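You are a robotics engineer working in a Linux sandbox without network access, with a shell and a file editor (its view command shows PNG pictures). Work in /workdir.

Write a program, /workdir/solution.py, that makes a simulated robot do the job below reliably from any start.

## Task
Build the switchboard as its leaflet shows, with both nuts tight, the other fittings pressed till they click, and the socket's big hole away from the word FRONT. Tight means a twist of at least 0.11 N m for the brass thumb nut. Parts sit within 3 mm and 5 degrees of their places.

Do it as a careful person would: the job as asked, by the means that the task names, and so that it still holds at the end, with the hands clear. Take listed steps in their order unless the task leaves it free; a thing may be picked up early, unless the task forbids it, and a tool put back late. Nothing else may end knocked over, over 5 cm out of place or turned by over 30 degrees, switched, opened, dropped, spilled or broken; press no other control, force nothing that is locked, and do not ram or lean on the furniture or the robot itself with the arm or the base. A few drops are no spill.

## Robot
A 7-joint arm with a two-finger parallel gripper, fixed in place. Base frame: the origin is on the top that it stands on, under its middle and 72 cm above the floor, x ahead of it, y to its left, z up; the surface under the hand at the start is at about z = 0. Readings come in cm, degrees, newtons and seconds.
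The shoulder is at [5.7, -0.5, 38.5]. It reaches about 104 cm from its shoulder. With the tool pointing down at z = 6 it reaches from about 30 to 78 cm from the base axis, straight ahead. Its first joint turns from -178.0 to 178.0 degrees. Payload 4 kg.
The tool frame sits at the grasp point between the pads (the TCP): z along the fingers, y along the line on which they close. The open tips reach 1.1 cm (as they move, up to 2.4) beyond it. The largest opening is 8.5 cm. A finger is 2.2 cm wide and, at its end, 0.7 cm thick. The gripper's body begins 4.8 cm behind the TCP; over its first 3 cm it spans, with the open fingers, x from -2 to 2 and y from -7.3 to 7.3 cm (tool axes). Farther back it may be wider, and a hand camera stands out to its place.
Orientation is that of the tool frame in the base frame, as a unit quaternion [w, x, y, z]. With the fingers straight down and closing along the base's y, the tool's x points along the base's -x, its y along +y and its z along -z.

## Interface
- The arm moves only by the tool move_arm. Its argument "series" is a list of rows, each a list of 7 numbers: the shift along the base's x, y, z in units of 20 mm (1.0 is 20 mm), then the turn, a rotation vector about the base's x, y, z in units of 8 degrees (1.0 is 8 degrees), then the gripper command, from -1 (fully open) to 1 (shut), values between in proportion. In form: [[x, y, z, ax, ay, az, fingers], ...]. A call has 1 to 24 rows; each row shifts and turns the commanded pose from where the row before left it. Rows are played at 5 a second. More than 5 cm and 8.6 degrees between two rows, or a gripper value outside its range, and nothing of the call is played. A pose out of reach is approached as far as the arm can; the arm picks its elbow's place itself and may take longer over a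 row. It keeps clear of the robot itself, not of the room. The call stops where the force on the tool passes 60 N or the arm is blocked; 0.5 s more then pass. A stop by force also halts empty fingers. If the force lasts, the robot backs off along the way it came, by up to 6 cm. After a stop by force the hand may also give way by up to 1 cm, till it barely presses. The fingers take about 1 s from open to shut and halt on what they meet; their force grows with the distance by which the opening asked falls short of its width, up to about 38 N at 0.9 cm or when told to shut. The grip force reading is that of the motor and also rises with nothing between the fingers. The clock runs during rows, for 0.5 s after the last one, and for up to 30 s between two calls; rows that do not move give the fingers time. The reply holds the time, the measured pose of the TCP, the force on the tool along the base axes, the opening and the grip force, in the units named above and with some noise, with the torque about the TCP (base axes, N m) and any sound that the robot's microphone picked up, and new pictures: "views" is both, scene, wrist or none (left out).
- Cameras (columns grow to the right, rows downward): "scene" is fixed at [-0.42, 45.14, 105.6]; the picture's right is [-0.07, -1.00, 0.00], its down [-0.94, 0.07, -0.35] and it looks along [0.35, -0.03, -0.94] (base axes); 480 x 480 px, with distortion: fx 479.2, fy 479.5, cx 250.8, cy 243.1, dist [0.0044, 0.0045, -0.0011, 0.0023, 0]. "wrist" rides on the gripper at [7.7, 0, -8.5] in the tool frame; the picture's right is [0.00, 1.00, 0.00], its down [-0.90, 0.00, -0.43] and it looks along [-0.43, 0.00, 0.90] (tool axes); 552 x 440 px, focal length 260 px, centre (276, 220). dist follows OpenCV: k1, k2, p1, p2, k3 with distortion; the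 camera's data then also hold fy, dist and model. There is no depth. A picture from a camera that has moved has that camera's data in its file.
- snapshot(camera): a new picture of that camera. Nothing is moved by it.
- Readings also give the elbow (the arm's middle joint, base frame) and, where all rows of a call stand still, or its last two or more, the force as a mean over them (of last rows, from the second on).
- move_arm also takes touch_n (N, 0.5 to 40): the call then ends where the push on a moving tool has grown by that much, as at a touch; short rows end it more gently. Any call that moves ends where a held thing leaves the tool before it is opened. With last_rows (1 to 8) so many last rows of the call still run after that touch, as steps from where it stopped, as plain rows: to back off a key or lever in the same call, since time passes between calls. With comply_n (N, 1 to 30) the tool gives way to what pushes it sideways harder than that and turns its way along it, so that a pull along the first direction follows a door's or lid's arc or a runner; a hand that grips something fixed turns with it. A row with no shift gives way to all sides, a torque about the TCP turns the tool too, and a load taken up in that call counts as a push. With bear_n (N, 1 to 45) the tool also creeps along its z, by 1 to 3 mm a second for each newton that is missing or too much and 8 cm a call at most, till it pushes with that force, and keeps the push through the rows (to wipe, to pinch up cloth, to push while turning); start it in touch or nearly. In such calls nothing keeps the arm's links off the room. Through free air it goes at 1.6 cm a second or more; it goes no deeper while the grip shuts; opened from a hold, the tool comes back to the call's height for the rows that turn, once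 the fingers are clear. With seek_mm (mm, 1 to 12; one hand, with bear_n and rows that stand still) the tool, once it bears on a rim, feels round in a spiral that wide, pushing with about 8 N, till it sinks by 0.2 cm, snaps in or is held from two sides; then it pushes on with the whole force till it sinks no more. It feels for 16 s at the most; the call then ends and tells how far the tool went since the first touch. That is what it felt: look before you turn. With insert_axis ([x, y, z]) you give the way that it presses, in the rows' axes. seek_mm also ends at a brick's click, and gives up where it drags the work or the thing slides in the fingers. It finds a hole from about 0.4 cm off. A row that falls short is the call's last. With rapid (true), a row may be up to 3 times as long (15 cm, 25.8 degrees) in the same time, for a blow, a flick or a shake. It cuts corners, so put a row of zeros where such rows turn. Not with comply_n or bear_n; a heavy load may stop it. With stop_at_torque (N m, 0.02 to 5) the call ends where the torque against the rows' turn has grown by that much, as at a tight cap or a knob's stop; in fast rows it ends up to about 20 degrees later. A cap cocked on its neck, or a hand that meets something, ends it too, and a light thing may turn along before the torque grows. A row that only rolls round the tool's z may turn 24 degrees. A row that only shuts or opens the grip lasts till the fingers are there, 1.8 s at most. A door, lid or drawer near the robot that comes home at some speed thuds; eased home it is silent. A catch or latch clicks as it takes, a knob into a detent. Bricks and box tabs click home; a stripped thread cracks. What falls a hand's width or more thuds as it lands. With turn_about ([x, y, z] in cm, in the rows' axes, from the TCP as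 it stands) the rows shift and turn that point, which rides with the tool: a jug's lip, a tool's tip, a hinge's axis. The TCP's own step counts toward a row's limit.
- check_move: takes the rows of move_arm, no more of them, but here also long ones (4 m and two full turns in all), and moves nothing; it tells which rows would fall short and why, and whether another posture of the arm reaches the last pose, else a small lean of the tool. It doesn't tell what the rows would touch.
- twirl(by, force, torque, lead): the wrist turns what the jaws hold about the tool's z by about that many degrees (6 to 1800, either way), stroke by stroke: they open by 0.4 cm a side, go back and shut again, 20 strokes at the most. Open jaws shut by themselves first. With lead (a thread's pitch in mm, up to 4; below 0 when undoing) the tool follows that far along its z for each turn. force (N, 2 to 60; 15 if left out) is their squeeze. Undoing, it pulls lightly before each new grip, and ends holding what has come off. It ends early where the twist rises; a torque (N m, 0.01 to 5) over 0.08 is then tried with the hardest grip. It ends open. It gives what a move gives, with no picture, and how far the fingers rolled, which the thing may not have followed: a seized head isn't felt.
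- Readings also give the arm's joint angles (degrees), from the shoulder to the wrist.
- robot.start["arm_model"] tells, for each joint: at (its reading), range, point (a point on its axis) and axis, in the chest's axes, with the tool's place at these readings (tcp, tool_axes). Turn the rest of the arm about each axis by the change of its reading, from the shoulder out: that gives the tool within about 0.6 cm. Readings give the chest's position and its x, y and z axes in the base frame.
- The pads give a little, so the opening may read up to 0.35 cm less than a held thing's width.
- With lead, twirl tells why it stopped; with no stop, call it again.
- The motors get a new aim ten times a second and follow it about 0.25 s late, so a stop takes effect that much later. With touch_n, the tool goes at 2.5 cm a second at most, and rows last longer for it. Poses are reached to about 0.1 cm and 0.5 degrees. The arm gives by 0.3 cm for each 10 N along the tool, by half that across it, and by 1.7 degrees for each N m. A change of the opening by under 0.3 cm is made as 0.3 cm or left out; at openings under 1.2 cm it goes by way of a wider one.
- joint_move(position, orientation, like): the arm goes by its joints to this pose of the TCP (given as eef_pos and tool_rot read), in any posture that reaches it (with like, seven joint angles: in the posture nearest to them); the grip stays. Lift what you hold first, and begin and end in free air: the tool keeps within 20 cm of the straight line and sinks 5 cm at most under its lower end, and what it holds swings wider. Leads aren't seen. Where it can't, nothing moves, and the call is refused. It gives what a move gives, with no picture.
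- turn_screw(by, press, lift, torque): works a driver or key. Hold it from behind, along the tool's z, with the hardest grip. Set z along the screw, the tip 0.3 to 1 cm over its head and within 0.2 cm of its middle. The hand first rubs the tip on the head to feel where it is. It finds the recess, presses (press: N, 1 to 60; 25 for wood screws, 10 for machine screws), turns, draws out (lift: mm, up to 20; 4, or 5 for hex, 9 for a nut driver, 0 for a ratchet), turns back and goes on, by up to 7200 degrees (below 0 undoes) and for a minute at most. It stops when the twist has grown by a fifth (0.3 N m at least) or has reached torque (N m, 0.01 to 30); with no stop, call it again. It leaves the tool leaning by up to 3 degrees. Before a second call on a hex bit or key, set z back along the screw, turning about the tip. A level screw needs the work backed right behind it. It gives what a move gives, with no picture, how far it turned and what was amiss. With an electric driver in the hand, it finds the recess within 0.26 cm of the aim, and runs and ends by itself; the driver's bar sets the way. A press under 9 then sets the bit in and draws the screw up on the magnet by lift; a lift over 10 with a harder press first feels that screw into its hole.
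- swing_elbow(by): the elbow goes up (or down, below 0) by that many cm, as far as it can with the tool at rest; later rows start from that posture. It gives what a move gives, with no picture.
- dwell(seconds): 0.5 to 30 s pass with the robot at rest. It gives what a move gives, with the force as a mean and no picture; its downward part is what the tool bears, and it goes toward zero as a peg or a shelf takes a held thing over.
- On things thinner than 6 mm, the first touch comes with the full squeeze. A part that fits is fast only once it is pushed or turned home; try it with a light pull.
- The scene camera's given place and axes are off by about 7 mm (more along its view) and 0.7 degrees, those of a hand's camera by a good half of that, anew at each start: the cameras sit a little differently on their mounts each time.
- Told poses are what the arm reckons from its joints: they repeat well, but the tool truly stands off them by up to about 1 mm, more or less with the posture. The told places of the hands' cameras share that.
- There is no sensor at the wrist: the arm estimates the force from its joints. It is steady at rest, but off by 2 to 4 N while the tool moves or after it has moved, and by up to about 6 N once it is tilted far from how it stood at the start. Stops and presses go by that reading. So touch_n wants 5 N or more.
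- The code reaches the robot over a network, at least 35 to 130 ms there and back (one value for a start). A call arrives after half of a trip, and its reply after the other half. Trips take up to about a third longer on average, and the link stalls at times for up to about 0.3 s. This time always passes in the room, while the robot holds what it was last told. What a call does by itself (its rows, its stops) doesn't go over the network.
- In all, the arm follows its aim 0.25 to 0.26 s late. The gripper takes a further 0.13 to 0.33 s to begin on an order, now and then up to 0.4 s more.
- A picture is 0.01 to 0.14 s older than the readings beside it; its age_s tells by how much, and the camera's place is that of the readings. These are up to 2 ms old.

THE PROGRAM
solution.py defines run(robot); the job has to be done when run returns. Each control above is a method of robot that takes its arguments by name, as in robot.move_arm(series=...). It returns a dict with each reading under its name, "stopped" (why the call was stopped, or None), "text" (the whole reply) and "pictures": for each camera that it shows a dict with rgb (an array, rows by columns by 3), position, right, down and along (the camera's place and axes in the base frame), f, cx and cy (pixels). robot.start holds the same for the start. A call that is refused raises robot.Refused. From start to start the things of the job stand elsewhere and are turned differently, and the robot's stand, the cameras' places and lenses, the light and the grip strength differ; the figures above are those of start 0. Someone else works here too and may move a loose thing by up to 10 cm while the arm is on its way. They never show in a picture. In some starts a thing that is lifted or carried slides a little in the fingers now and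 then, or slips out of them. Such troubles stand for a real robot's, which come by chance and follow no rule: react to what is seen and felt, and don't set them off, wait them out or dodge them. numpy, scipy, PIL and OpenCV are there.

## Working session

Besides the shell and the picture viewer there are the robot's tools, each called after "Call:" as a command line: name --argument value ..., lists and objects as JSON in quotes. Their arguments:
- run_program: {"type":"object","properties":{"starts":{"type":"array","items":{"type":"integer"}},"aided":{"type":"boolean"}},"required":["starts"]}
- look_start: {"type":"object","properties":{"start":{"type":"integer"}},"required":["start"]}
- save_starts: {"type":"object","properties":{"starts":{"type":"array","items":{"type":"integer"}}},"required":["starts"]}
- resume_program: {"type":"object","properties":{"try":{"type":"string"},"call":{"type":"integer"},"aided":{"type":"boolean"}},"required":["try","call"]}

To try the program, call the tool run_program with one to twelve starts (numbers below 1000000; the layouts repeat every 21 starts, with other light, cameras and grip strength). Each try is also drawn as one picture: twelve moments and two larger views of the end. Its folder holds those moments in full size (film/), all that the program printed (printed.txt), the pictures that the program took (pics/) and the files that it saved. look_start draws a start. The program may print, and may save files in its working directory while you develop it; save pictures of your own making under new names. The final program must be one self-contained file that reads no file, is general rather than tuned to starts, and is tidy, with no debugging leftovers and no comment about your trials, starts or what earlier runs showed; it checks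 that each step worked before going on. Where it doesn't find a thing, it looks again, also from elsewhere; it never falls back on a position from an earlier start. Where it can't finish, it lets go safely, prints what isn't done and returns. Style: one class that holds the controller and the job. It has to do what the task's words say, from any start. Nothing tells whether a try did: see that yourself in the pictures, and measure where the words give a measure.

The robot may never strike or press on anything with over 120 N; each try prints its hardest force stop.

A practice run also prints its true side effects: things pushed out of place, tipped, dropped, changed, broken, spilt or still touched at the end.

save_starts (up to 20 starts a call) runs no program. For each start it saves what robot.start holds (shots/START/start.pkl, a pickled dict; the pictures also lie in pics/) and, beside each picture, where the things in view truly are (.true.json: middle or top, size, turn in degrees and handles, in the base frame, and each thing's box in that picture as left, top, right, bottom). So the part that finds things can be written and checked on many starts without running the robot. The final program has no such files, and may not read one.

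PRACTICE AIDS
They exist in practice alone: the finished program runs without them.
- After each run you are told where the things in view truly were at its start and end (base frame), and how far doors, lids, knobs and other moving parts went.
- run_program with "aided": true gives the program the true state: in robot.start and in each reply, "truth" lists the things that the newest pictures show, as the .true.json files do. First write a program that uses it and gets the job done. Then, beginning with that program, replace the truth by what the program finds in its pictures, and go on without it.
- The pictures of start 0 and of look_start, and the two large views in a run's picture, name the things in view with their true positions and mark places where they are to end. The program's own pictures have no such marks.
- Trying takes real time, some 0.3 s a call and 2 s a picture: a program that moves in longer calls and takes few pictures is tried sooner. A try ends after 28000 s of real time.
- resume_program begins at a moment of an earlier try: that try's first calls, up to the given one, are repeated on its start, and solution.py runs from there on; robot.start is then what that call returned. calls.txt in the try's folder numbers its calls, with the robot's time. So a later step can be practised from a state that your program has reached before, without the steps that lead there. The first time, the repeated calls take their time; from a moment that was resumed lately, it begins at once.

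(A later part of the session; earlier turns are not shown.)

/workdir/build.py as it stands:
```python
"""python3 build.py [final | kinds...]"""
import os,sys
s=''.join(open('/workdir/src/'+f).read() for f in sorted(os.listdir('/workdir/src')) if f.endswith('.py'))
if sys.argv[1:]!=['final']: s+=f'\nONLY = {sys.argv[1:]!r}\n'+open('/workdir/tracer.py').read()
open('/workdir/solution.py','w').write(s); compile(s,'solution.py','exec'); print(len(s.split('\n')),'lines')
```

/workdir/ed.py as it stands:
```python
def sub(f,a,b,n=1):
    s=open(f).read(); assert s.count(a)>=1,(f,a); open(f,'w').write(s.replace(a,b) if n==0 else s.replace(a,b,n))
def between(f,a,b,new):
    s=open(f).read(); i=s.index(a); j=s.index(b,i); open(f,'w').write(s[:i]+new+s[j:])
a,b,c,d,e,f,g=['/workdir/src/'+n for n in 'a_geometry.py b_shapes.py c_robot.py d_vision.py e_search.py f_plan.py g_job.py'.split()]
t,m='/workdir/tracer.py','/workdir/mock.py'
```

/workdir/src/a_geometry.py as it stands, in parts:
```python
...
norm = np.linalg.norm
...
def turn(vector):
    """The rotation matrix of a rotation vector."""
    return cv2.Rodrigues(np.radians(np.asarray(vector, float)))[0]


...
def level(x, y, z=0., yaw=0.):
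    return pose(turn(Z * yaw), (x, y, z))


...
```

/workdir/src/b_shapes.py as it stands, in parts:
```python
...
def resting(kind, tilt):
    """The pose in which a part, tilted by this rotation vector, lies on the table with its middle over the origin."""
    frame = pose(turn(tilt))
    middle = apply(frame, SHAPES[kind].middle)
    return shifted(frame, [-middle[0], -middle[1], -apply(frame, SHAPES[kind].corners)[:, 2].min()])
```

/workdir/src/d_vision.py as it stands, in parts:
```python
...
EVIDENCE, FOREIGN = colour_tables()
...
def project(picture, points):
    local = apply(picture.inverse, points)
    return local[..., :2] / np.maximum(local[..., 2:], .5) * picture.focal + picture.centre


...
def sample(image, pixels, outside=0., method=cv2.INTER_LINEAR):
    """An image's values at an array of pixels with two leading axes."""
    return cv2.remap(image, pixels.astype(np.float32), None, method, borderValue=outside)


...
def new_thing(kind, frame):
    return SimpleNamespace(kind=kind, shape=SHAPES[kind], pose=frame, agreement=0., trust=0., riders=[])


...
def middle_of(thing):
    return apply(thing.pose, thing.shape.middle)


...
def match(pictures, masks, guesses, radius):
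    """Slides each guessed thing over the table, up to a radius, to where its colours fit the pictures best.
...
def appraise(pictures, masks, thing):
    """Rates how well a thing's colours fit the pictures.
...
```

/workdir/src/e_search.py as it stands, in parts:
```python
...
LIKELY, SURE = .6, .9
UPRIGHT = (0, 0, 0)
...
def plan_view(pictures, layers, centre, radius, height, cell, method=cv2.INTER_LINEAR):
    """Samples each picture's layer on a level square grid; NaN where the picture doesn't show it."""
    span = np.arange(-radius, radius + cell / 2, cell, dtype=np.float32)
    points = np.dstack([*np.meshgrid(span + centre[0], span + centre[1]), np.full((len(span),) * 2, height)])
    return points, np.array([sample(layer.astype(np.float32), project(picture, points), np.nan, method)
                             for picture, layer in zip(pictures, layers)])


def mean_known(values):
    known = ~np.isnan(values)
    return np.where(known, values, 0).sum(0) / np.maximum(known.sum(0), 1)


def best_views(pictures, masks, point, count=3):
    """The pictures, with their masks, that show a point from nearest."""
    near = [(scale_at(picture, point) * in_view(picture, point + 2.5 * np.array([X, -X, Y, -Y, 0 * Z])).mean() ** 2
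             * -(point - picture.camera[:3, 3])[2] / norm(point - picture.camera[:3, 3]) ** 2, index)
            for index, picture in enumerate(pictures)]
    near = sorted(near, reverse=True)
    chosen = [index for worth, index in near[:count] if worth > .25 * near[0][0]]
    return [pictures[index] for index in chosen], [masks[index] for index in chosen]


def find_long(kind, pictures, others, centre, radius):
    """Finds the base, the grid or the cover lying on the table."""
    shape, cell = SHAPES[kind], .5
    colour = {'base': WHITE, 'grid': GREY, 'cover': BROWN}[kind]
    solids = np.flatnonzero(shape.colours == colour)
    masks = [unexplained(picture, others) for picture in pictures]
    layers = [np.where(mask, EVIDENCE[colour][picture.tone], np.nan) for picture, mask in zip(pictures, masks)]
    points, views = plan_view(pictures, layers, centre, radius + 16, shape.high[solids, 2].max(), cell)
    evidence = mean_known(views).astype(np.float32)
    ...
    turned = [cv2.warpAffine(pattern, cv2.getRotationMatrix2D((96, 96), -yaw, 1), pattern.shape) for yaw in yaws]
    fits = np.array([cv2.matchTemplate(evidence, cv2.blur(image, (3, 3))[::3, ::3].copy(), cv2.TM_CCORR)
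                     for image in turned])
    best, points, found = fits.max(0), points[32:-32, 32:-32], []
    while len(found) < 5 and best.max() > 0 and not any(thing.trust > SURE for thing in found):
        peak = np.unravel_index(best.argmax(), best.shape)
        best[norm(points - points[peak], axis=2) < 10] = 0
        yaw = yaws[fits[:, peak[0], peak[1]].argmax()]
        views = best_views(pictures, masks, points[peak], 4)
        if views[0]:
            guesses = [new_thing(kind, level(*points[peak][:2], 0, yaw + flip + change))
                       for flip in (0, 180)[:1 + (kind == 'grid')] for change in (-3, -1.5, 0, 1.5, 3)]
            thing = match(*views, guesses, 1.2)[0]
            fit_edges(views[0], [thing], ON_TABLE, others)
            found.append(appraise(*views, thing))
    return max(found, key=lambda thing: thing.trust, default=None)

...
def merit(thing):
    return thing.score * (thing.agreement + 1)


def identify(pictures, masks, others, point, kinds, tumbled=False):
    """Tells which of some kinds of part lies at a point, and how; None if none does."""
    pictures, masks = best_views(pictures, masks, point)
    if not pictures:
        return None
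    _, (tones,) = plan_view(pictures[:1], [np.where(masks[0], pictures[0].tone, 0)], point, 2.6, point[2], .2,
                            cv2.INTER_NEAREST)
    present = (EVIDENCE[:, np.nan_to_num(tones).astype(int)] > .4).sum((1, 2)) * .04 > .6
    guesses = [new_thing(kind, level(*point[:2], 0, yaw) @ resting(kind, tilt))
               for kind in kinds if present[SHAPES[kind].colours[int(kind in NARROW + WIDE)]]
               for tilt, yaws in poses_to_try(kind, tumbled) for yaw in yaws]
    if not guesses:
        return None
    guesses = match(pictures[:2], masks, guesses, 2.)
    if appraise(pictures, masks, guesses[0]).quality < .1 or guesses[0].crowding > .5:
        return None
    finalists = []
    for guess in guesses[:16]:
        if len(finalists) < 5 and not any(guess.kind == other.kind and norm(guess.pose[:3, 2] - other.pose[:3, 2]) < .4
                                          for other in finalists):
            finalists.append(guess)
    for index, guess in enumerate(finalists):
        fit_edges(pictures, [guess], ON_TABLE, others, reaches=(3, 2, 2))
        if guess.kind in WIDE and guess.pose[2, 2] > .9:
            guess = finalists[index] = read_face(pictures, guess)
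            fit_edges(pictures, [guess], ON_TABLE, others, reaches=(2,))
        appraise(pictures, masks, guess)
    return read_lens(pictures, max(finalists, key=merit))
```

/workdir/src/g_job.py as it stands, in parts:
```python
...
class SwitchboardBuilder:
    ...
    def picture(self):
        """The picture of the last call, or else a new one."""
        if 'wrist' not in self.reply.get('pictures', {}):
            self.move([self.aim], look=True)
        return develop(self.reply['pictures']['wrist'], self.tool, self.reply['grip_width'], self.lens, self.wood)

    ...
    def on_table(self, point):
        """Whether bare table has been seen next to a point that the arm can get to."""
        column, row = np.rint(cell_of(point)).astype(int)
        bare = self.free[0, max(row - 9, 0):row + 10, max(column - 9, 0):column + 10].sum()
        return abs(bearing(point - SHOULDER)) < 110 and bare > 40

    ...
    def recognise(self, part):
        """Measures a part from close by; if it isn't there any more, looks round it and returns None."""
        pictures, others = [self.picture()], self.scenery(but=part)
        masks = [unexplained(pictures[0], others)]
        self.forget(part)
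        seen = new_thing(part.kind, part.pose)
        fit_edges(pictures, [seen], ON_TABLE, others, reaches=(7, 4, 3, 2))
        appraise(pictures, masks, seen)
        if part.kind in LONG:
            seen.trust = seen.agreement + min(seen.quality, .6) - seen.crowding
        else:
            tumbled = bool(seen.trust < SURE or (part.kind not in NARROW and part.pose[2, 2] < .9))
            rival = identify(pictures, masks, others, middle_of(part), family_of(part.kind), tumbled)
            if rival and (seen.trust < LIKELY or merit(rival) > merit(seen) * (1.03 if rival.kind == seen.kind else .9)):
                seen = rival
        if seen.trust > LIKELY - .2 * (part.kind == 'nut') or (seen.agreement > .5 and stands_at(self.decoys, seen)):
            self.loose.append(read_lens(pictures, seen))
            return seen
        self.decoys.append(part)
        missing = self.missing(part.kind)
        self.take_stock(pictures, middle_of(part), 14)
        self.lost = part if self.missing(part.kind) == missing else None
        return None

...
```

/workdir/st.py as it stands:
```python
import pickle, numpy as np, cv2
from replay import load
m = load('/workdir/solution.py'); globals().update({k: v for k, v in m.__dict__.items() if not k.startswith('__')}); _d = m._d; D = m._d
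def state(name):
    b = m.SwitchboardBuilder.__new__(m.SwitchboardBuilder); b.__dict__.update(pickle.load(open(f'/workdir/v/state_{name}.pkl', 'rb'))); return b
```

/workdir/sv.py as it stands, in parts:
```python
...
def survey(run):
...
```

```bash
cd /workdir; cat src/d_vision.py
```

```text
# ---------------------------------------------------------------------------------------------
# Colours. A pixel is described by log green, log red/green and log green/blue, each less the
# table's value. Every row is one look of a material: its share, mean and spread.

LOOKS = np.array([
    (WOOD, .65, -.05, 0, 0, .2, .025, .075), (WOOD, .22, -.45, .04, .1, .25, .035, .09),
    (WOOD, .04, -1.1, .12, .15, .4, .07, .16), (WOOD, .09, .15, -.03, -.15, .15, .03, .08),
    (WHITE, .6, .33, -.21, -.57, .24, .03, .07), (WHITE, .27, -.1, -.17, -.48, .27, .04, .08),
    (WHITE, .13, -.42, -.11, -.36, .35, .05, .11),
    (DARK, .55, -.76, -.21, -.6, .27, .04, .08), (DARK, .45, -1.4, -.06, -.3, .45, .1, .22),
    (GREY, .75, 0, -.23, -.62, .2, .03, .07), (GREY, .25, -.7, -.15, -.47, .44, .05, .11),
    (ORANGE, .65, -.1, .35, .56, .25, .06, .27), (ORANGE, .35, -.8, .55, .88, .3, .11, .28),
    (RED, .45, -1.7, 1.15, -.13, .4, .25, .2), (RED, .55, -.9, .6, -.25, .4, .25, .25),
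    (BRASS, .45, -.2, .06, .72, .22, .04, .18), (BRASS, .3, -.8, .23, .88, .4, .1, .3),
    (BRASS, .17, .16, .01, .5, .2, .035, .15), (BRASS, .08, .6, -.15, 0, .15, .08, .3),
    (BRASS, .06, .72, -.22, -.55, .12, .04, .12), (BRASS, .15, -1.8, .23, .15, .3, .05, .25),
    (BROWN, .75, -.42, .04, -.29, .23, .055, .11), (BROWN, .25, -1.3, .2, -.05, .42, .09, .22),
])
TONE_LOW, TONE_STEP, TONE_COUNT = np.array([-2.6, -.45, -1.]), np.array([.1, .02, .04]), np.array([38, 80, 60])


def colour_tables():
    """For each tone: the evidence for each colour against the background, and the chance that it is not the table."""
    tones = (TONE_LOW + TONE_STEP * np.indices(TONE_COUNT).reshape(3, -1).T).astype(np.float32)
    density = np.full((ANY, len(tones)), .003, np.float32)
    for colour, share, *look in LOOKS:
        mean, spread = np.array(look[:3]), np.array(look[3:])
        density[int(colour)] += share * np.exp(-.5 * (((tones - mean) / spread) ** 2).sum(1)) / spread.prod() / 15.7
    other = .25 * density[1:].mean(0)
    background = .75 * density[WOOD] + other
    foreign = other / background
    evidence = np.clip(np.log(density / background), -2, 2) / 2
    evidence[WOOD] = -.6 * foreign
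    return np.vstack([evidence, 0 * foreign]).astype(np.float32), foreign.astype(np.float32)


EVIDENCE, FOREIGN = colour_tables()


def table_tone(tones, guess=None):
    """The tone of the table's wood among a picture's pixels."""
    tones = tones[::4, ::4].reshape(-1, 3)
    if guess is None:
        warm = tones[(tones[:, 2] > .45) & (tones[:, 1] > .08) & (tones[:, 0] > 4)]
        guess = np.median(warm if len(warm) else tones, 0)
    for _ in range(3):
        near = tones[(np.abs(tones - guess) < (.6, .05, .15)).all(1)]
        if len(near) > 600:
            guess = np.array([np.percentile(near[:, 0], 60), *np.median(near[:, 1:], 0)])
    return guess


def tones_of(rgb):
    red, green, blue = cv2.split(np.log(cv2.GaussianBlur(rgb.astype(np.float32), (0, 0), .6) + 6))
    return cv2.merge([green, red - green, green - blue])


# ---------------------------------------------------------------------------------------------
# Pictures


def develop(shot, tool, opening, lens, wood):
    """Prepares a picture of the hand's camera for measuring."""
    left, _, right = np.linalg.svd(np.array([shot['right'], shot['down'], shot['along']]).T)
    rgb = np.asarray(shot['rgb'])
    tones = tones_of(rgb)
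    wood = table_tone(tones, wood)
    steps = np.clip(np.rint((tones - (wood + TONE_LOW).astype(np.float32)) / TONE_STEP.astype(np.float32)),
                    0, TONE_COUNT - 1).astype(np.int32)
    picture = SimpleNamespace(
        shot=shot, rgb=rgb, wood=wood, tool=tool, opening=opening, told=pose(left @ right, shot['position']),
        focal=shot['f'], centre=np.array([shot['cx'], shot['cy']]) - .5,
        tone=(steps[..., 0] * TONE_COUNT[1] + steps[..., 1]) * TONE_COUNT[2] + steps[..., 2])
    mount(picture, lens)
    return picture


def mount(picture, lens):
    """Corrects the camera's told place by its measured offset, and masks the fingers."""
    picture.camera = picture.told @ lens
    picture.inverse = inv(picture.camera)
    hand = np.zeros(picture.tone.shape, np.uint8)
    for (half, outline), side in product(finger_pieces(picture.opening), (-1, 1)):
        corners = apply(picture.tool, [(x, side * y, z) for x in (-half, half) for y, z in outline])
        cv2.fillConvexPoly(hand, cv2.convexHull(subpixels(project(picture, corners))), 1, shift=4)
    hand[-16:] = 1
    picture.clear = cv2.dilate(hand, np.ones((5, 5), np.uint8)) == 0


def project(picture, points):
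    local = apply(picture.inverse, points)
    return local[..., :2] / np.maximum(local[..., 2:], .5) * picture.focal + picture.centre


def scale_at(picture, point):
    """Pixels per cm at a point."""
    return picture.focal / max(apply(picture.inverse, point)[2], .5)


def sample(image, pixels, outside=0., method=cv2.INTER_LINEAR):
    """An image's values at an array of pixels with two leading axes."""
    return cv2.remap(image, pixels.astype(np.float32), None, method, borderValue=outside)


def in_view(picture, points, margin=0):
    pixels = np.rint(project(picture, points)).astype(int)
    size = np.array(picture.clear.shape[::-1])
    within = ((pixels >= margin) & (pixels < size - margin)).all(-1) & (apply(picture.inverse, points)[..., 2] > 3)
    pixels = np.clip(pixels, 0, size - 1)
    return within & picture.clear[pixels[..., 1], pixels[..., 0]]


def subpixels(pixels):
    return np.rint(np.clip(pixels, -3e4, 3e4) * 16).astype(np.int32)


def paint(image, picture, thing, origin=(0, 0), zoom=1.):
    """Draws a thing's colour numbers into an image whose corner lies at a pixel of the picture."""
    shape = thing.shape
    eye = (picture.camera[:3, 3] - thing.pose[:3, 3]) @ thing.pose[:3, :3]
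    depth = np.maximum(shape.low[:, 2] - eye[2], eye[2] - shape.high[:, 2])[shape.face_owner]
    pixels = subpixels((project(picture, apply(thing.pose, shape.corners)) - origin + .5) * zoom - .5)
    facing = ((eye - shape.corners[shape.face_start[:-1]]) * shape.normals).sum(1) > 0
    order = np.lexsort((shape.normals[:, 2], -depth))
    for face in order[facing[order]]:
        cv2.fillConvexPoly(image, pixels[shape.face_start[face]:shape.face_start[face + 1]],
                           int(shape.colours[shape.face_owner[face]]), shift=4)
    return image


def window(picture, things, margin, zoom):
    """A magnified window on some things: its corner in the picture and, for each of its pixels, the picture's pixel."""
    pixels = project(picture, np.vstack([apply(thing.pose, thing.shape.corners) for thing in things]))
    low = np.clip(pixels.min(0) - margin, -60, 600)
    size = np.ceil((np.clip(pixels.max(0) + margin, low + 2, 620) - low) * zoom).astype(int)
    return low, np.dstack(np.meshgrid(*[(np.arange(n) + .5) / zoom - .5 for n in size])) + low


def unexplained(picture, things, margin=2):
    """The pixels that show neither the fingers nor one of these things."""
    image = np.zeros(picture.clear.shape, np.uint8)
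    for thing in things:
        if (apply(picture.inverse @ thing.pose, thing.shape.corners)[:, 2] > 2).all():
            paint(image, picture, thing)
    return picture.clear & (cv2.dilate(image, np.ones((2 * margin + 1,) * 2, np.uint8)) == 0)


def new_thing(kind, frame):
    return SimpleNamespace(kind=kind, shape=SHAPES[kind], pose=frame, agreement=0., trust=0., riders=[])


def move_thing(thing, motion):
    for member in [thing, *thing.riders]:
        member.pose = motion @ member.pose


def middle_of(thing):
    return apply(thing.pose, thing.shape.middle)


# ---------------------------------------------------------------------------------------------
# Matching a part's colours to pictures


def match(pictures, masks, guesses, radius):
    """Slides each guessed thing over the table, up to a radius, to where its colours fit the pictures best.

    All guesses lie at about one place. They come back best first.
    """
    centre = middle_of(guesses[0])
    span = np.linspace(-radius, radius, 2 * int(radius / .24) + 1)
    offsets = np.array([(x, y, 0) for x in span for y in span if np.hypot(x, y) < 1.1 * radius])
    totals = np.zeros((len(guesses), len(offsets)), np.float32)
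    for picture, mask in zip(pictures, masks):
        scale = scale_at(picture, centre)
        zoom = 5 / scale
        low, lookup = window(picture, guesses[::len(guesses) // 12 + 1], .8 * scale, zoom)
        images = np.array([paint(np.zeros(lookup.shape[:2], np.uint8), picture, guess, low, zoom) for guess in guesses])
        near = np.array([cv2.dilate(image, np.ones((5, 5), np.uint8)) > 0 for image in images])
        slides = project(picture, centre + offsets) - project(picture, centre)
        for colour in range(ANY):
            chosen = (images == colour) & near
            used = chosen.any(0)
            if used.any():
                patches = sample(EVIDENCE[colour][picture.tone] * mask, lookup[used] + slides[:, None])
                totals += chosen[:, used].astype(np.float32) @ patches.T
    for guess, total in zip(guesses, totals):
        guess.pose, guess.score = shifted(guess.pose, offsets[total.argmax()]), total.max()
    return sorted(guesses, key=lambda guess: -guess.score)


def appraise(pictures, masks, thing):
    """Rates how well a thing's colours fit the pictures.

    score: the evidence in square cm; quality: its mean over the thing; sight: the share of the
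    thing in view; crowding: the share of its surroundings that is neither table nor explained.
    """
    score = area = whole = rim_score = rim_area = 0
    for picture, mask in zip(pictures, masks):
        scale = scale_at(picture, middle_of(thing))
        low, lookup = window(picture, [thing], .6 * scale, 12 / scale)
        image = paint(np.zeros(lookup.shape[:2], np.uint8), picture, thing, low, 12 / scale)
        tone = sample(picture.tone.astype(np.float32), lookup, method=cv2.INTER_NEAREST).astype(int)
        shown = sample(mask.astype(np.uint8), lookup, method=cv2.INTER_NEAREST) > 0
        rim = (cv2.dilate(image, np.ones((11, 11), np.uint8)) > 0) & (image == 0) & shown
        own = (image > 0) & (image != ANY)
        score += EVIDENCE[image[own & shown], tone[own & shown]].sum()
        area += (own & shown).sum()
        whole += own.sum()
        rim_score += FOREIGN[tone[rim]].sum()
        rim_area += rim.sum()
    thing.score, thing.quality = (score - .6 * rim_score) / 144 / len(pictures), score / (area + 1)
    thing.sight, thing.crowding = area / (whole + 1), rim_score / (rim_area + 1)
    thing.trust = min(thing.quality, .6) + thing.agreement - thing.crowding - 2 * max(0, .6 - thing.sight)
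    return thing


def brightness(picture, points):
    """The log brightness at some points; NaN at those out of view."""
    values = sample(picture.rgb, project(picture, points)[None])[0, :, 1]
    return np.where(in_view(picture, points), np.log(values + 6.), np.nan)


# ---------------------------------------------------------------------------------------------
# Fitting a part's edges to pictures


def hidden(points, eye, thing, skip=None):
    """Which points a thing's boxes hide from an eye; each point's own box may be skipped."""
    frame, shape = inv(thing.pose), thing.shape
    start = apply(frame, points)[:, None]
    ray = apply(frame, eye) - start + 1e-9
    margin = np.where(shape.boxy, .015, .08 * (shape.high - shape.low)[:, 0])[:, None] * [1, 1, 0] + [0, 0, .015]
    near, far = (shape.low + margin - start) / ray, (shape.high - margin - start) / ray
    enter, leave = np.minimum(near, far).max(2), np.maximum(near, far).min(2)
    hit = (leave > np.maximum(enter, 0)) & (enter < 1) & (shape.high[:, 2] > shape.low[:, 2])
    if skip is not None:
        hit[np.arange(len(points)), skip] = False
    return hit.any(1)


def find_edges(picture, thing, others, reach):
    """Looks up to some pixels across each visible piece of a thing's edges for the edge in the picture.

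    Returns the pieces' middles in the thing's frame, the pixels found, the directions across and weights.
    """
    shape, eye = thing.shape, picture.camera[:3, 3]
    middle = (shape.start + shape.end) / 2
    ray = apply(inv(thing.pose), eye) - middle
    first, second = (ray * shape.first).sum(1) > 0, (ray * shape.second).sum(1) > 0
    points = apply(thing.pose, middle)
    use = np.where(shape.smooth, first != second, first | second) & in_view(picture, points, 5)
    use[use] = ~hidden(points[use], eye, thing, shape.owner[use])
    for other in others:
        if other is not thing and use.any():
            use[use] = ~hidden(points[use], eye, other)
    start, end = (project(picture, apply(thing.pose, ends[use])) for ends in (shape.start, shape.end))
    if not len(start):
        return np.zeros((0, 3)), start, start, np.zeros(0)
    along = end - start
    length = norm(along, axis=1) + 1e-9
    across = along[:, ::-1] * [-1, 1] / length[:, None]
    steps = np.arange(-reach - 1, reach + 1.01, .5)
    pixels = (start[:, None, None] + np.linspace(.1, .9, 5)[:, None, None] * along[:, None, None]
              + steps[:, None] * across[:, None, None]).reshape(-1, len(steps), 2)
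    profile = sample(picture.rgb, pixels, method=cv2.INTER_CUBIC).reshape(len(start), 5, -1, 3).mean(1)
    profile = profile @ np.array([[.3, .5, .2], [1.2, -1.2, 0], [0, 1.2, -1.2]]).T * 120 / np.exp(picture.wood[0])
    slope = norm(profile[:, 2:] - profile[:, :-2], axis=2)
    steps = steps[2:-2]
    peak = (slope[:, 1:-1] >= slope[:, :-2]) & (slope[:, 1:-1] > slope[:, 2:])
    centre = project(picture, points[use])
    inner = project(picture, apply(thing.pose, (shape.low + shape.high)[shape.owner[use]] / 2)) - centre
    inward = np.sign((inner * across).sum(1))[:, None]
    beside = np.rint(centre[:, None] + (steps + 1.5 * inward)[..., None] * across[:, None]).astype(int)
    beside = np.clip(beside, 0, np.array(picture.tone.shape[::-1]) - 1)
    own = EVIDENCE[shape.colours[shape.owner[use]][:, None], picture.tone[beside[..., 1], beside[..., 0]]]
    appeal = peak * np.sqrt(slope[:, 1:-1]) * np.exp(-(steps / reach) ** 2) * (1.6 + own)
    rows, best = np.arange(len(start)), appeal.argmax(1)
    before, top, after = (slope[rows, best + k] for k in range(3))
    offset = steps[best] + np.clip(.25 * (before - after) / np.minimum(before - 2 * top + after, -1e-6), -.5, .5)
    weight = np.clip((top - 3) / 15, 0, 1) * (appeal.max(1) > 0) * np.minimum(length / 6, 1)
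    return middle[use], centre + offset[:, None] * across, across, weight


def fit_edges(pictures, things, spread, others=(), axes=np.eye(3), reaches=(4, 3, 2, 2), lens=None):
    """Moves things, each with its riders, till their edges lie on those of the pictures.

    spread: how far they are expected to be off, as shifts and turns along some axes. Given a lens,
    the camera's offset is fitted along with them, and returned.
    """
    count = 6 * len(things)
    stiffness = 1 / np.r_[np.tile(spread, len(things)), [1e-6] * 6 if lens is None else [.7] * 3 + [1.] * 3] ** 2
    moved = np.zeros(count + 6)
    members = [(index, member) for index, thing in enumerate(things) for member in [thing, *thing.riders]]
    scenery = [*others, *[member for _, member in members]]
    for reach in reaches:
        found = [(picture, index, member, find_edges(picture, member, scenery, reach))
                 for picture in pictures for index, member in members]
        for _ in range(3):
            hessian, gradient = np.diag(stiffness), stiffness * moved
            agreeing, total = np.zeros((2, len(things)))
            for picture, index, member, (local, pixels, across, weight) in found:
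                points = apply(member.pose, local)
                seen = apply(picture.inverse, points)
                miss = ((project(picture, points) - pixels) * across).sum(1)
                slope = np.c_[across, -(across * seen[:, :2]).sum(1) / seen[:, 2]] * picture.focal / seen[:, 2:]
                push = slope @ picture.camera[:3, :3].T
                jacobian = np.zeros((len(miss), count + 6))
                jacobian[:, 6 * index:6 * index + 6] = np.c_[
                    push @ axes, np.radians(np.cross(points - middle_of(things[index]), push)) @ axes]
                jacobian[:, count:] = -np.c_[slope, np.radians(np.cross(seen, slope))]
                belief = weight / (1 + (miss / max(.5, reach / 4)) ** 2)
                hessian += jacobian.T @ (jacobian * belief[:, None])
                gradient += jacobian.T @ (belief * miss)
                agreeing[index] += (weight * (np.abs(miss) < 1)).sum()
                total[index] += np.minimum(1, weight + .3).sum()
            step = -np.linalg.solve(hessian, gradient)
            moved += step
            for index, thing in enumerate(things):
                pivot = pose(axes, middle_of(thing))
                move_thing(thing, pivot @ nudge(step[6 * index:6 * index + 6]) @ inv(pivot))
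                thing.agreement = agreeing[index] / (total[index] + 1)
            if lens is not None:
                lens = lens @ nudge(step[count:])
                for picture in pictures:
                    picture.camera = picture.told @ lens
                    picture.inverse = inv(picture.camera)
    return lens
```

```bash
cd /workdir; cat > e44.py <<'EOF'
from ed import *
sub(g, """            if rival and (seen.trust < LIKELY or merit(rival) > merit(seen) * (1.03 if rival.kind == seen.kind else .9)):
                seen = rival""", """            lead = 1.03 if rival and rival.kind == seen.kind else .9
            if rival and (seen.trust < LIKELY or merit(rival) > lead * merit(seen)):
                seen = rival""")
EOF
PYTHONPATH=. python3 e44.py; python3 build.py; cat > n2.py <<'EOF'
from sv import *
import sys
run = sys.argv[1]; c = np.array([13.4, 12.1, .8])
fs = m.find_spots
def find_spots(pictures, masks, centre, radius):
    cell = .3
    layers = [np.where(mask, FOREIGN[picture.tone], np.nan) for picture, mask in zip(pictures, masks)]
    points, views = plan_view(pictures, layers, c, 12, .8, cell)
    least = np.fmin.reduce(views, 0)
    solid = np.nan_to_num(least + mean_known(views)).astype(np.float32) / 2
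    distance = norm(np.indices((37, 37)) - 18, axis=0) * cell
    ring = ((distance > 4.2) & (distance < 5.4)).astype(np.float32)
    blob = cv2.GaussianBlur(solid, (0, 0), 2) + cv2.GaussianBlur(solid, (0, 0), 5)
    bare = cv2.filter2D(np.where(np.isnan(least), .5, 1 - least).astype(np.float32), -1, ring / ring.sum())
    print('blob', blob[40, 40], blob[36:45, 36:45].max(), 'bare', bare[40, 40], 'views', views[:, 40, 40])
    rows = []
    for P, v in zip(pictures, views):
        if not np.isnan(v).all():
            rows.append(np.vstack([sample(P.rgb, project(P, points)), np.dstack([np.nan_to_num(v, nan=.3) * 255] * 3).astype(np.uint8)]))
    rows.append(np.vstack([np.dstack([np.clip(blob, 0, 2) * 127] * 3), np.dstack([bare * 255] * 3)]).astype(np.uint8))
    cv2.imwrite('v/n2.png', cv2.resize(np.hstack(rows)[..., ::-1], None, fx=3, fy=3))
    out = fs(pictures, masks, centre, radius)
    print([p for p in out if norm(p - c) < 4])
    return out
m.find_spots = find_spots
b, T = survey(run); print(b.on_table(c), norm(c - middle_of(b.base)))
EOF
python3 n2.py runs/030_start106
```

```text
1949 lines
blob 0.6714052 0.6714052 bare 0.92871284 views [ nan  nan  nan  nan 1.   0.61 0.7  0.46]
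[array([13.39, 11.9 ,  0.8 ])]
True 25.54076623884366
```

```bash
cd /workdir; cat >> n2.py <<'EOF'
idf = m.identify
def identify(pictures, masks, others, point, kinds, tumbled=False):
    r = idf(pictures, masks, others, point, kinds, tumbled)
    if norm(point - c) < 3:
        print('identify ->', r and D(r))
        P, M = best_views(pictures, masks, point)
        print([[p is q for q in pictures].index(True) for p in P])
        _, (tones,) = plan_view(P[:1], [np.where(M[0], P[0].tone, 0)], point, 2.6, point[2], .2, cv2.INTER_NEAREST)
        print((EVIDENCE[:, np.nan_to_num(tones).astype(int)] > .4).sum((1, 2)) * .04)
        g = match(P[:2], M, [new_thing('nut', level(*point[:2], 0, 0) @ resting('nut', UPRIGHT))], 2.)[0]
        appraise(P, M, g); print(D(g), g.quality, g.crowding)
    return r
m.identify = identify
b, T = survey(run)
EOF
python3 n2.py runs/030_start106
```

```text
blob 0.6714052 0.6714052 bare 0.92871284 views [ nan  nan  nan  nan 1.   0.61 0.7  0.46]
[array([13.39, 11.9 ,  0.8 ])]
True 25.54076623884366
blob 0.6714052 0.6714052 bare 0.92871284 views [ nan  nan  nan  nan 1.   0.61 0.7  0.46]
[array([13.39, 11.9 ,  0.8 ])]
identify -> None
[5, 4, 6]
[0.   0.   0.   0.   0.   0.32 4.2  3.6  0.  ]
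nut[13.64 12.15  0.45] y0.0 up1.00 ag0.00 tr-0.30 -0.03351931455024906 0.2621178404604209
```

View /workdir/v/n2.png

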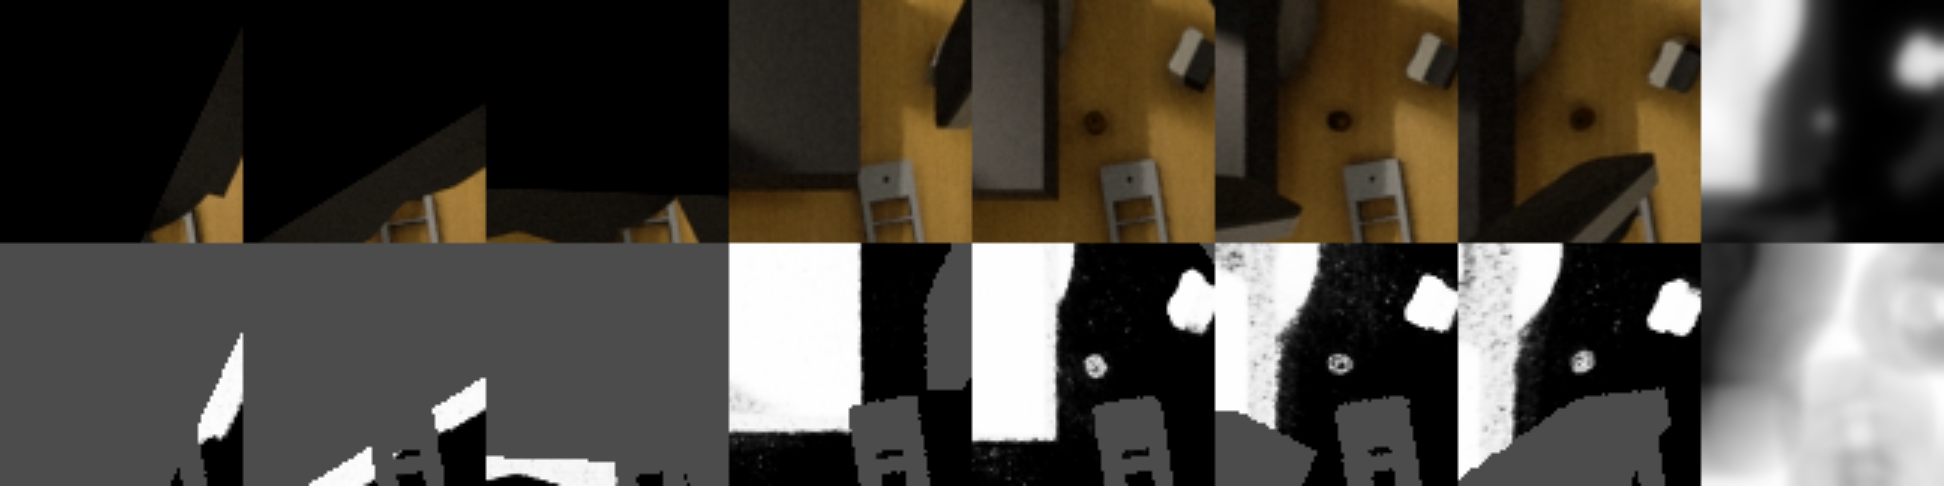

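```bash
cd /workdir; cat > e45.py <<'EOF'
from ed import *
sub(e, '''def find_long(''', '''def open_views(pictures, masks, point):
    """The best views of a point on the table, without those in which something stands in the way."""
    pictures, masks = best_views(pictures, masks, point, 4)
    ring = point + 3 * np.array([[turn(Z * angle) @ X for angle in range(0, 360, 20)]])
    covered = [sample(FOREIGN[picture.tone] * mask, project(picture, ring)).mean()
               for picture, mask in zip(pictures, masks)]
    chosen = [index for index, share in enumerate(covered) if share < min(covered) + .35][:3]
    return [pictures[index] for index in chosen], [masks[index] for index in chosen]


def find_long(''')
sub(e, "    pictures, masks = best_views(pictures, masks, point)\n", "    pictures, masks = open_views(pictures, masks, point)\n")
sub(e, "def best_views(pictures, masks, point, count=3):", "def best_views(pictures, masks, point):")
sub(e, '"""The pictures, with their masks, that show a point from nearest."""', '"""Up to four pictures, with their masks, that show a point from nearest."""')
sub(e, "near[:count]", "near[:4]")
sub(e, "best_views(pictures, masks, points[peak], 4)", "best_views(pictures, masks, points[peak])")
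sub(e, "best_views(pictures, masks, point, 4)", "best_views(pictures, masks, point)")
EOF
PYTHONPATH=. python3 e45.py; python3 build.py; cat v/sv_new.txt | cut -c1-200 | head -50; time python3 sv.py runs/030_start106 runs/028_start64
```

```text
1959 lines
028_start10 cha1.13 cov1.15 gri0.77 ind1.14 kno1.13 nut1.03 reg1.14 roc1.06 soc1.15 ter1.03
028_start67 cha1.11 cov1.04 gri0.89 ind1.03 kno0.99 nut1.05 reg0.97 roc0.99 soc1.01 ter1.01 MISS nut[30.2  4.9] ['nut[30.1   4.78  0.45] y-0.1 up1.00 ag0.40 tr0.29']
028_start15 cha1.09 cov1.00 gri1.10 ind1.11 kno1.07 nut1.05 reg0.96 roc1.07 soc1.11 ter1.03
028_start69 cha1.12 cov1.04 gri0.93 ind1.09 kno1.04 nut0.87 reg0.93 roc1.04 soc1.05 ter1.01
028_start63 cha0.85 cov0.56 gri0.55 ind1.08 kno1.04 nut1.02 reg0.96 roc1.02 soc1.06 ter1.02
028_start75 cha1.12 cov1.09 gri0.73 ind1.15 kno1.05 nut1.00 reg0.95 roc1.14 soc1.14 ter0.95
028_start64 cha1.12 cov0.97 gri0.93 ind1.06 kno1.12 nut1.10 reg1.01 roc1.05 soc1.07 ter1.03 MISS nut[13.4 12.1] []
028_start8 cha1.12 cov0.76 gri0.66 ind1.13 kno0.85 nut1.05 reg0.99 roc1.11 soc1.11 ter1.03
028_start65 cha1.17 cov1.28 gri1.12 ind1.15 kno1.17 nut1.09 reg1.05 roc1.14 soc1.13 ter1.12
028_start82 cha1.11 cov1.16 gri1.03 ind1.12 kno1.05 nut1.08 reg0.81 roc0.98 soc1.14 ter1.13
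028_start66 cha1.11 cov0.96 gri0.96 ind1.12 kno1.09 nut1.00 reg1.03 roc1.12 soc1.12 ter1.07
028_start83 cha1.12 cov1.25 gri1.13 ind1.13 kno1.10 nut1.07 reg1.09 roc1.12 soc0.88 ter1.08
029_start100 cha1.08 cov0.71 gri0.92 ind1.14 kno1.09 nut1.03 reg1.02 roc1.04 soc1.16 ter1.05
029_start91 cha1.20 cov0.95 gri0.97 ind1.00 kno1.11 nut1.04 reg1.01 roc0.98 soc1.17 ter1.09
029_start101 cha1.13 cov0.92 gri0.89 ind1.04 kno1.10 nut0.86 reg1.03 roc1.14 soc1.09 ter1.04
029_start93 cha1.02 cov0.72 gri0.48 ind0.88 kno0.98 nut0.97 reg0.81 roc0.88 soc0.89 ter0.96 MISS nut[26.3 18.3] ['nut[26.2  18.25  0.45] y-0.1 up1.00 ag0.33 tr0.47']
029_start102 cha1.20 cov0.87 gri0.60 ind1.16 kno1.13 nut1.05 reg1.03 roc1.12 soc1.14 ter1.01 MISS nut[14.5 15.7] ['nut[14.37 15.78  0.45] y-0.1 up1.00 ag0.40 tr0.60']
029_start95 cha1.17 cov0.95 gri0.86 ind1.10 kno1.06 nut0.97 reg1.04 roc1.05 soc1.11 ter1.03
029_start96 cha1.13 cov1.05 gri0.97 ind0.69 kno1.07 nut1.03 reg0.94 roc1.11 soc1.13 ter0.96
029_start103 cha1.14 cov0.84 gri0.83 ind1.15 kno1.06 nut1.02 reg0.83 roc1.09 soc1.15 ter1.11
029_start75 cha1.11 cov1.08 gri0.75 ind1.12 kno1.07 nut0.99 reg0.94 roc1.15 soc1.14 ter0.95
029_start97 cha1.04 cov0.87 gri0.55 ind1.07 kno0.96 nut1.00 reg0.91 roc0.99 soc1.03 ter1.01
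029_start89 cha1.17 cov1.04 gri0.99 ind1.08 kno1.12 nut0.99 reg0.97 roc1.08 soc1.12 ter1.07
029_start98 cha1.12 cov1.23 gri1.07 ind1.11 kno1.03 nut1.10 reg1.02 roc1.04 soc1.10 ter1.04
030_start104 cha1.10 cov1.28 gri1.04 ind1.12 kno1.13 nut1.06 reg1.06 roc1.10 soc0.76 ter1.01
030_start110 cha1.13 cov0.81 gri0.82 ind1.08 kno1.10 nut1.00 reg0.97 roc1.05 soc1.07 ter1.04
030_start105 cha1.12 cov1.24 gri1.07 ind1.11 kno1.06 nut1.05 reg1.03 roc1.10 soc1.11 ter1.05
030_start111 cha1.13 cov1.28 gri1.07 ind1.11 kno1.11 nut0.98 reg0.94 roc1.07 soc1.08 ter1.05
030_start106 cha1.05 cov1.08 gri0.95 ind0.96 kno1.04 nut1.07 reg0.92 roc0.97 soc0.94 ter0.98 MISS nut[13.4 12.1] []
030_start112 cha1.19 cov1.27 gri1.12 ind1.13 kno1.06 nut1.04 reg1.02 roc1.10 soc1.17 ter1.09
030_start107 cha1.12 cov1.30 gri1.01 ind1.08 kno1.13 nut1.02 reg1.05 roc1.14 soc1.17 ter1.06
030_start113 cha1.10 cov0.92 gri0.92 ind1.07 kno0.79 nut0.99 reg0.97 roc1.04 soc1.09 ter1.03
030_start108 cha1.02 cov1.37 gri0.97 ind1.10 nut0.93 reg0.92 roc0.98 soc1.19 ter1.00 MISS knob[29.7 66.1] []
030_start114 cha1.13 cov1.02 gri0.88 ind1.11 kno1.13 nut1.03 reg1.05 roc1.10 soc1.15 ter1.08
030_start115 cha1.10 cov1.22 gri1.08 ind1.08 kno1.10 nut1.03 reg1.06 roc1.06 soc1.09 ter1.00
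030_start109 cha1.11 cov1.14 gri0.97 ind1.04 kno0.96 nut0.76 reg1.01 roc1.05 soc1.06 ter1.02
030_start106 cha1.05 cov1.08 gri0.95 ind0.96 kno1.04 nut0.88 reg0.92 roc0.97 soc0.94 ter0.98
028_start64 cha1.12 cov0.97 gri0.93 ind1.06 kno1.12 nut1.02 reg1.01 roc1.05 soc1.07 ter1.03
real	0m25.116s
user	0m35.056s
sys	0m1.122s
```

```bash
cd /workdir; export OMP_NUM_THREADS=1 OPENBLAS_NUM_THREADS=1; (python3 sv.py runs/028_start* > v/sv_a.txt; python3 sv.py runs/029_start1* >> v/sv_a.txt) & (python3 sv.py runs/030_start* > v/sv_b.txt; python3 sv.py runs/029_start[789]* >> v/sv_b.txt); wait; cat v/sv_a.txt v/sv_b.txt | sort > v/sv_2.txt; sort v/sv_new.txt > v/sv_1.txt; diff v/sv_1.txt v/sv_2.txt | cut -c1-220
```

```text
4c4
< 028_start64 cha1.12 cov0.97 gri0.93 ind1.06 kno1.12 nut1.10 reg1.01 roc1.05 soc1.07 ter1.03 MISS nut[13.4 12.1] []
---
> 028_start64 cha1.12 cov0.97 gri0.93 ind1.06 kno1.12 nut1.02 reg1.01 roc1.05 soc1.07 ter1.03
7c7
< 028_start67 cha1.11 cov1.04 gri0.89 ind1.03 kno0.99 nut1.05 reg0.97 roc0.99 soc1.01 ter1.01 MISS nut[30.2  4.9] ['nut[30.1   4.78  0.45] y-0.1 up1.00 ag0.40 tr0.29']
---
> 028_start67 cha1.11 cov1.04 gri0.89 ind1.03 kno0.99 nut1.03 reg0.97 roc0.99 soc1.01 ter1.01
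10c10
< 028_start8 cha1.12 cov0.76 gri0.66 ind1.13 kno0.85 nut1.05 reg0.99 roc1.11 soc1.11 ter1.03
---
> 028_start8 cha1.12 cov0.76 gri0.66 ind1.13 kno1.15 nut1.05 reg0.99 roc1.11 soc1.11 ter1.03
15c15
< 029_start102 cha1.20 cov0.87 gri0.60 ind1.16 kno1.13 nut1.05 reg1.03 roc1.12 soc1.14 ter1.01 MISS nut[14.5 15.7] ['nut[14.37 15.78  0.45] y-0.1 up1.00 ag0.40 tr0.60']
---
> 029_start102 cha1.20 cov0.87 gri0.60 ind1.16 kno1.13 nut1.05 reg1.03 roc1.12 soc1.14 ter1.01
17c17
< 029_start75 cha1.11 cov1.08 gri0.75 ind1.12 kno1.07 nut0.99 reg0.94 roc1.15 soc1.14 ter0.95
---
> 029_start75 cha1.11 cov1.08 gri0.75 ind1.12 kno1.07 nut0.99 reg0.94 roc1.15 soc1.11 ter0.95
19,20c19,20
< 029_start91 cha1.20 cov0.95 gri0.97 ind1.00 kno1.11 nut1.04 reg1.01 roc0.98 soc1.17 ter1.09
< 029_start93 cha1.02 cov0.72 gri0.48 ind0.88 kno0.98 nut0.97 reg0.81 roc0.88 soc0.89 ter0.96 MISS nut[26.3 18.3] ['nut[26.2  18.25  0.45] y-0.1 up1.00 ag0.33 tr0.47']
---
> 029_start91 cha1.20 cov0.95 gri0.97 ind1.13 kno1.11 nut1.04 reg1.01 roc0.98 soc1.17 ter1.09
> 029_start93 cha1.02 cov0.72 gri0.48 ind0.88 kno0.98 nut0.97 reg0.81 roc0.88 soc0.89 ter0.96
22,25c22,25
< 029_start96 cha1.13 cov1.05 gri0.97 ind0.69 kno1.07 nut1.03 reg0.94 roc1.11 soc1.13 ter0.96
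< 029_start97 cha1.04 cov0.87 gri0.55 ind1.07 kno0.96 nut1.00 reg0.91 roc0.99 soc1.03 ter1.01
< 029_start98 cha1.12 cov1.23 gri1.07 ind1.11 kno1.03 nut1.10 reg1.02 roc1.04 soc1.10 ter1.04
< 030_start104 cha1.10 cov1.28 gri1.04 ind1.12 kno1.13 nut1.06 reg1.06 roc1.10 soc0.76 ter1.01
---
> 029_start96 cha1.13 cov1.05 gri0.97 ind0.99 kno1.07 nut1.03 reg0.94 roc1.11 soc1.13 ter0.96
> 029_start97 cha1.04 cov0.87 gri0.55 ind1.07 kno1.11 nut1.00 reg0.91 roc0.99 soc1.03 ter1.01
> 029_start98 cha1.12 cov1.23 gri1.07 ind1.11 kno1.14 nut1.10 reg1.02 roc1.04 soc1.10 ter1.04
> 030_start104 cha1.10 cov1.28 gri1.04 ind1.12 kno1.13 nut1.06 reg1.06 roc1.10 soc1.09 ter1.01
27c27
< 030_start106 cha1.05 cov1.08 gri0.95 ind0.96 kno1.04 nut1.07 reg0.92 roc0.97 soc0.94 ter0.98 MISS nut[13.4 12.1] []
---
> 030_start106 cha1.05 cov1.08 gri0.95 ind0.96 kno1.04 nut0.88 reg0.92 roc0.97 soc0.94 ter0.98
30c30
< 030_start109 cha1.11 cov1.14 gri0.97 ind1.04 kno0.96 nut0.76 reg1.01 roc1.05 soc1.06 ter1.02
---
> 030_start109 cha1.11 cov1.14 gri0.97 ind1.04 kno0.96 nut1.05 reg1.01 roc1.05 soc1.06 ter1.02
34c34
< 030_start113 cha1.10 cov0.92 gri0.92 ind1.07 kno0.79 nut0.99 reg0.97 roc1.04 soc1.09 ter1.03
---
> 030_start113 cha1.10 cov0.92 gri0.92 ind1.07 kno1.09 nut0.99 reg0.97 roc1.04 soc1.07 ter1.03
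```

```bash
cd /workdir; cat mocks.sh; time ./mocks.sh 6 12 7,s3,m12 1 2>&1 | tail -40
```

```text
#!/bin/bash
# runs mocks two at a time
printf '%s\n' "$@" | xargs -P2 -I{} sh -c 'timeout 260 python3 mock.py {} 2>&1 | cut -c1-330 || echo "{} timeout"'
The switchboard is built.
== 12 t 936 compute 61 calls 340 pics 44 lifts 20 refusals 0 noway 0 swings 12 [] []
The switchboard is built.
== 6 t 931 compute 66 calls 349 pics 49 lifts 20 refusals 3 noway 0 swings 11 [] []
The switchboard is built.
== 1 t 909 compute 55 calls 346 pics 45 lifts 22 refusals 0 noway 0 swings 5 [] []
Setback: the nut slipped out of the fingers.
The switchboard is built.
== 7,s3,m12 t 989 compute 64 calls 399 pics 51 lifts 24 refusals 18 noway 0 swings 7 ['moved grid', 'joint at its end', 'joint at its end', 'joint_move', 'joint at its end', 'joint at its end'] []
real	2m51.848s
user	5m27.910s
sys	0m2.078s
```

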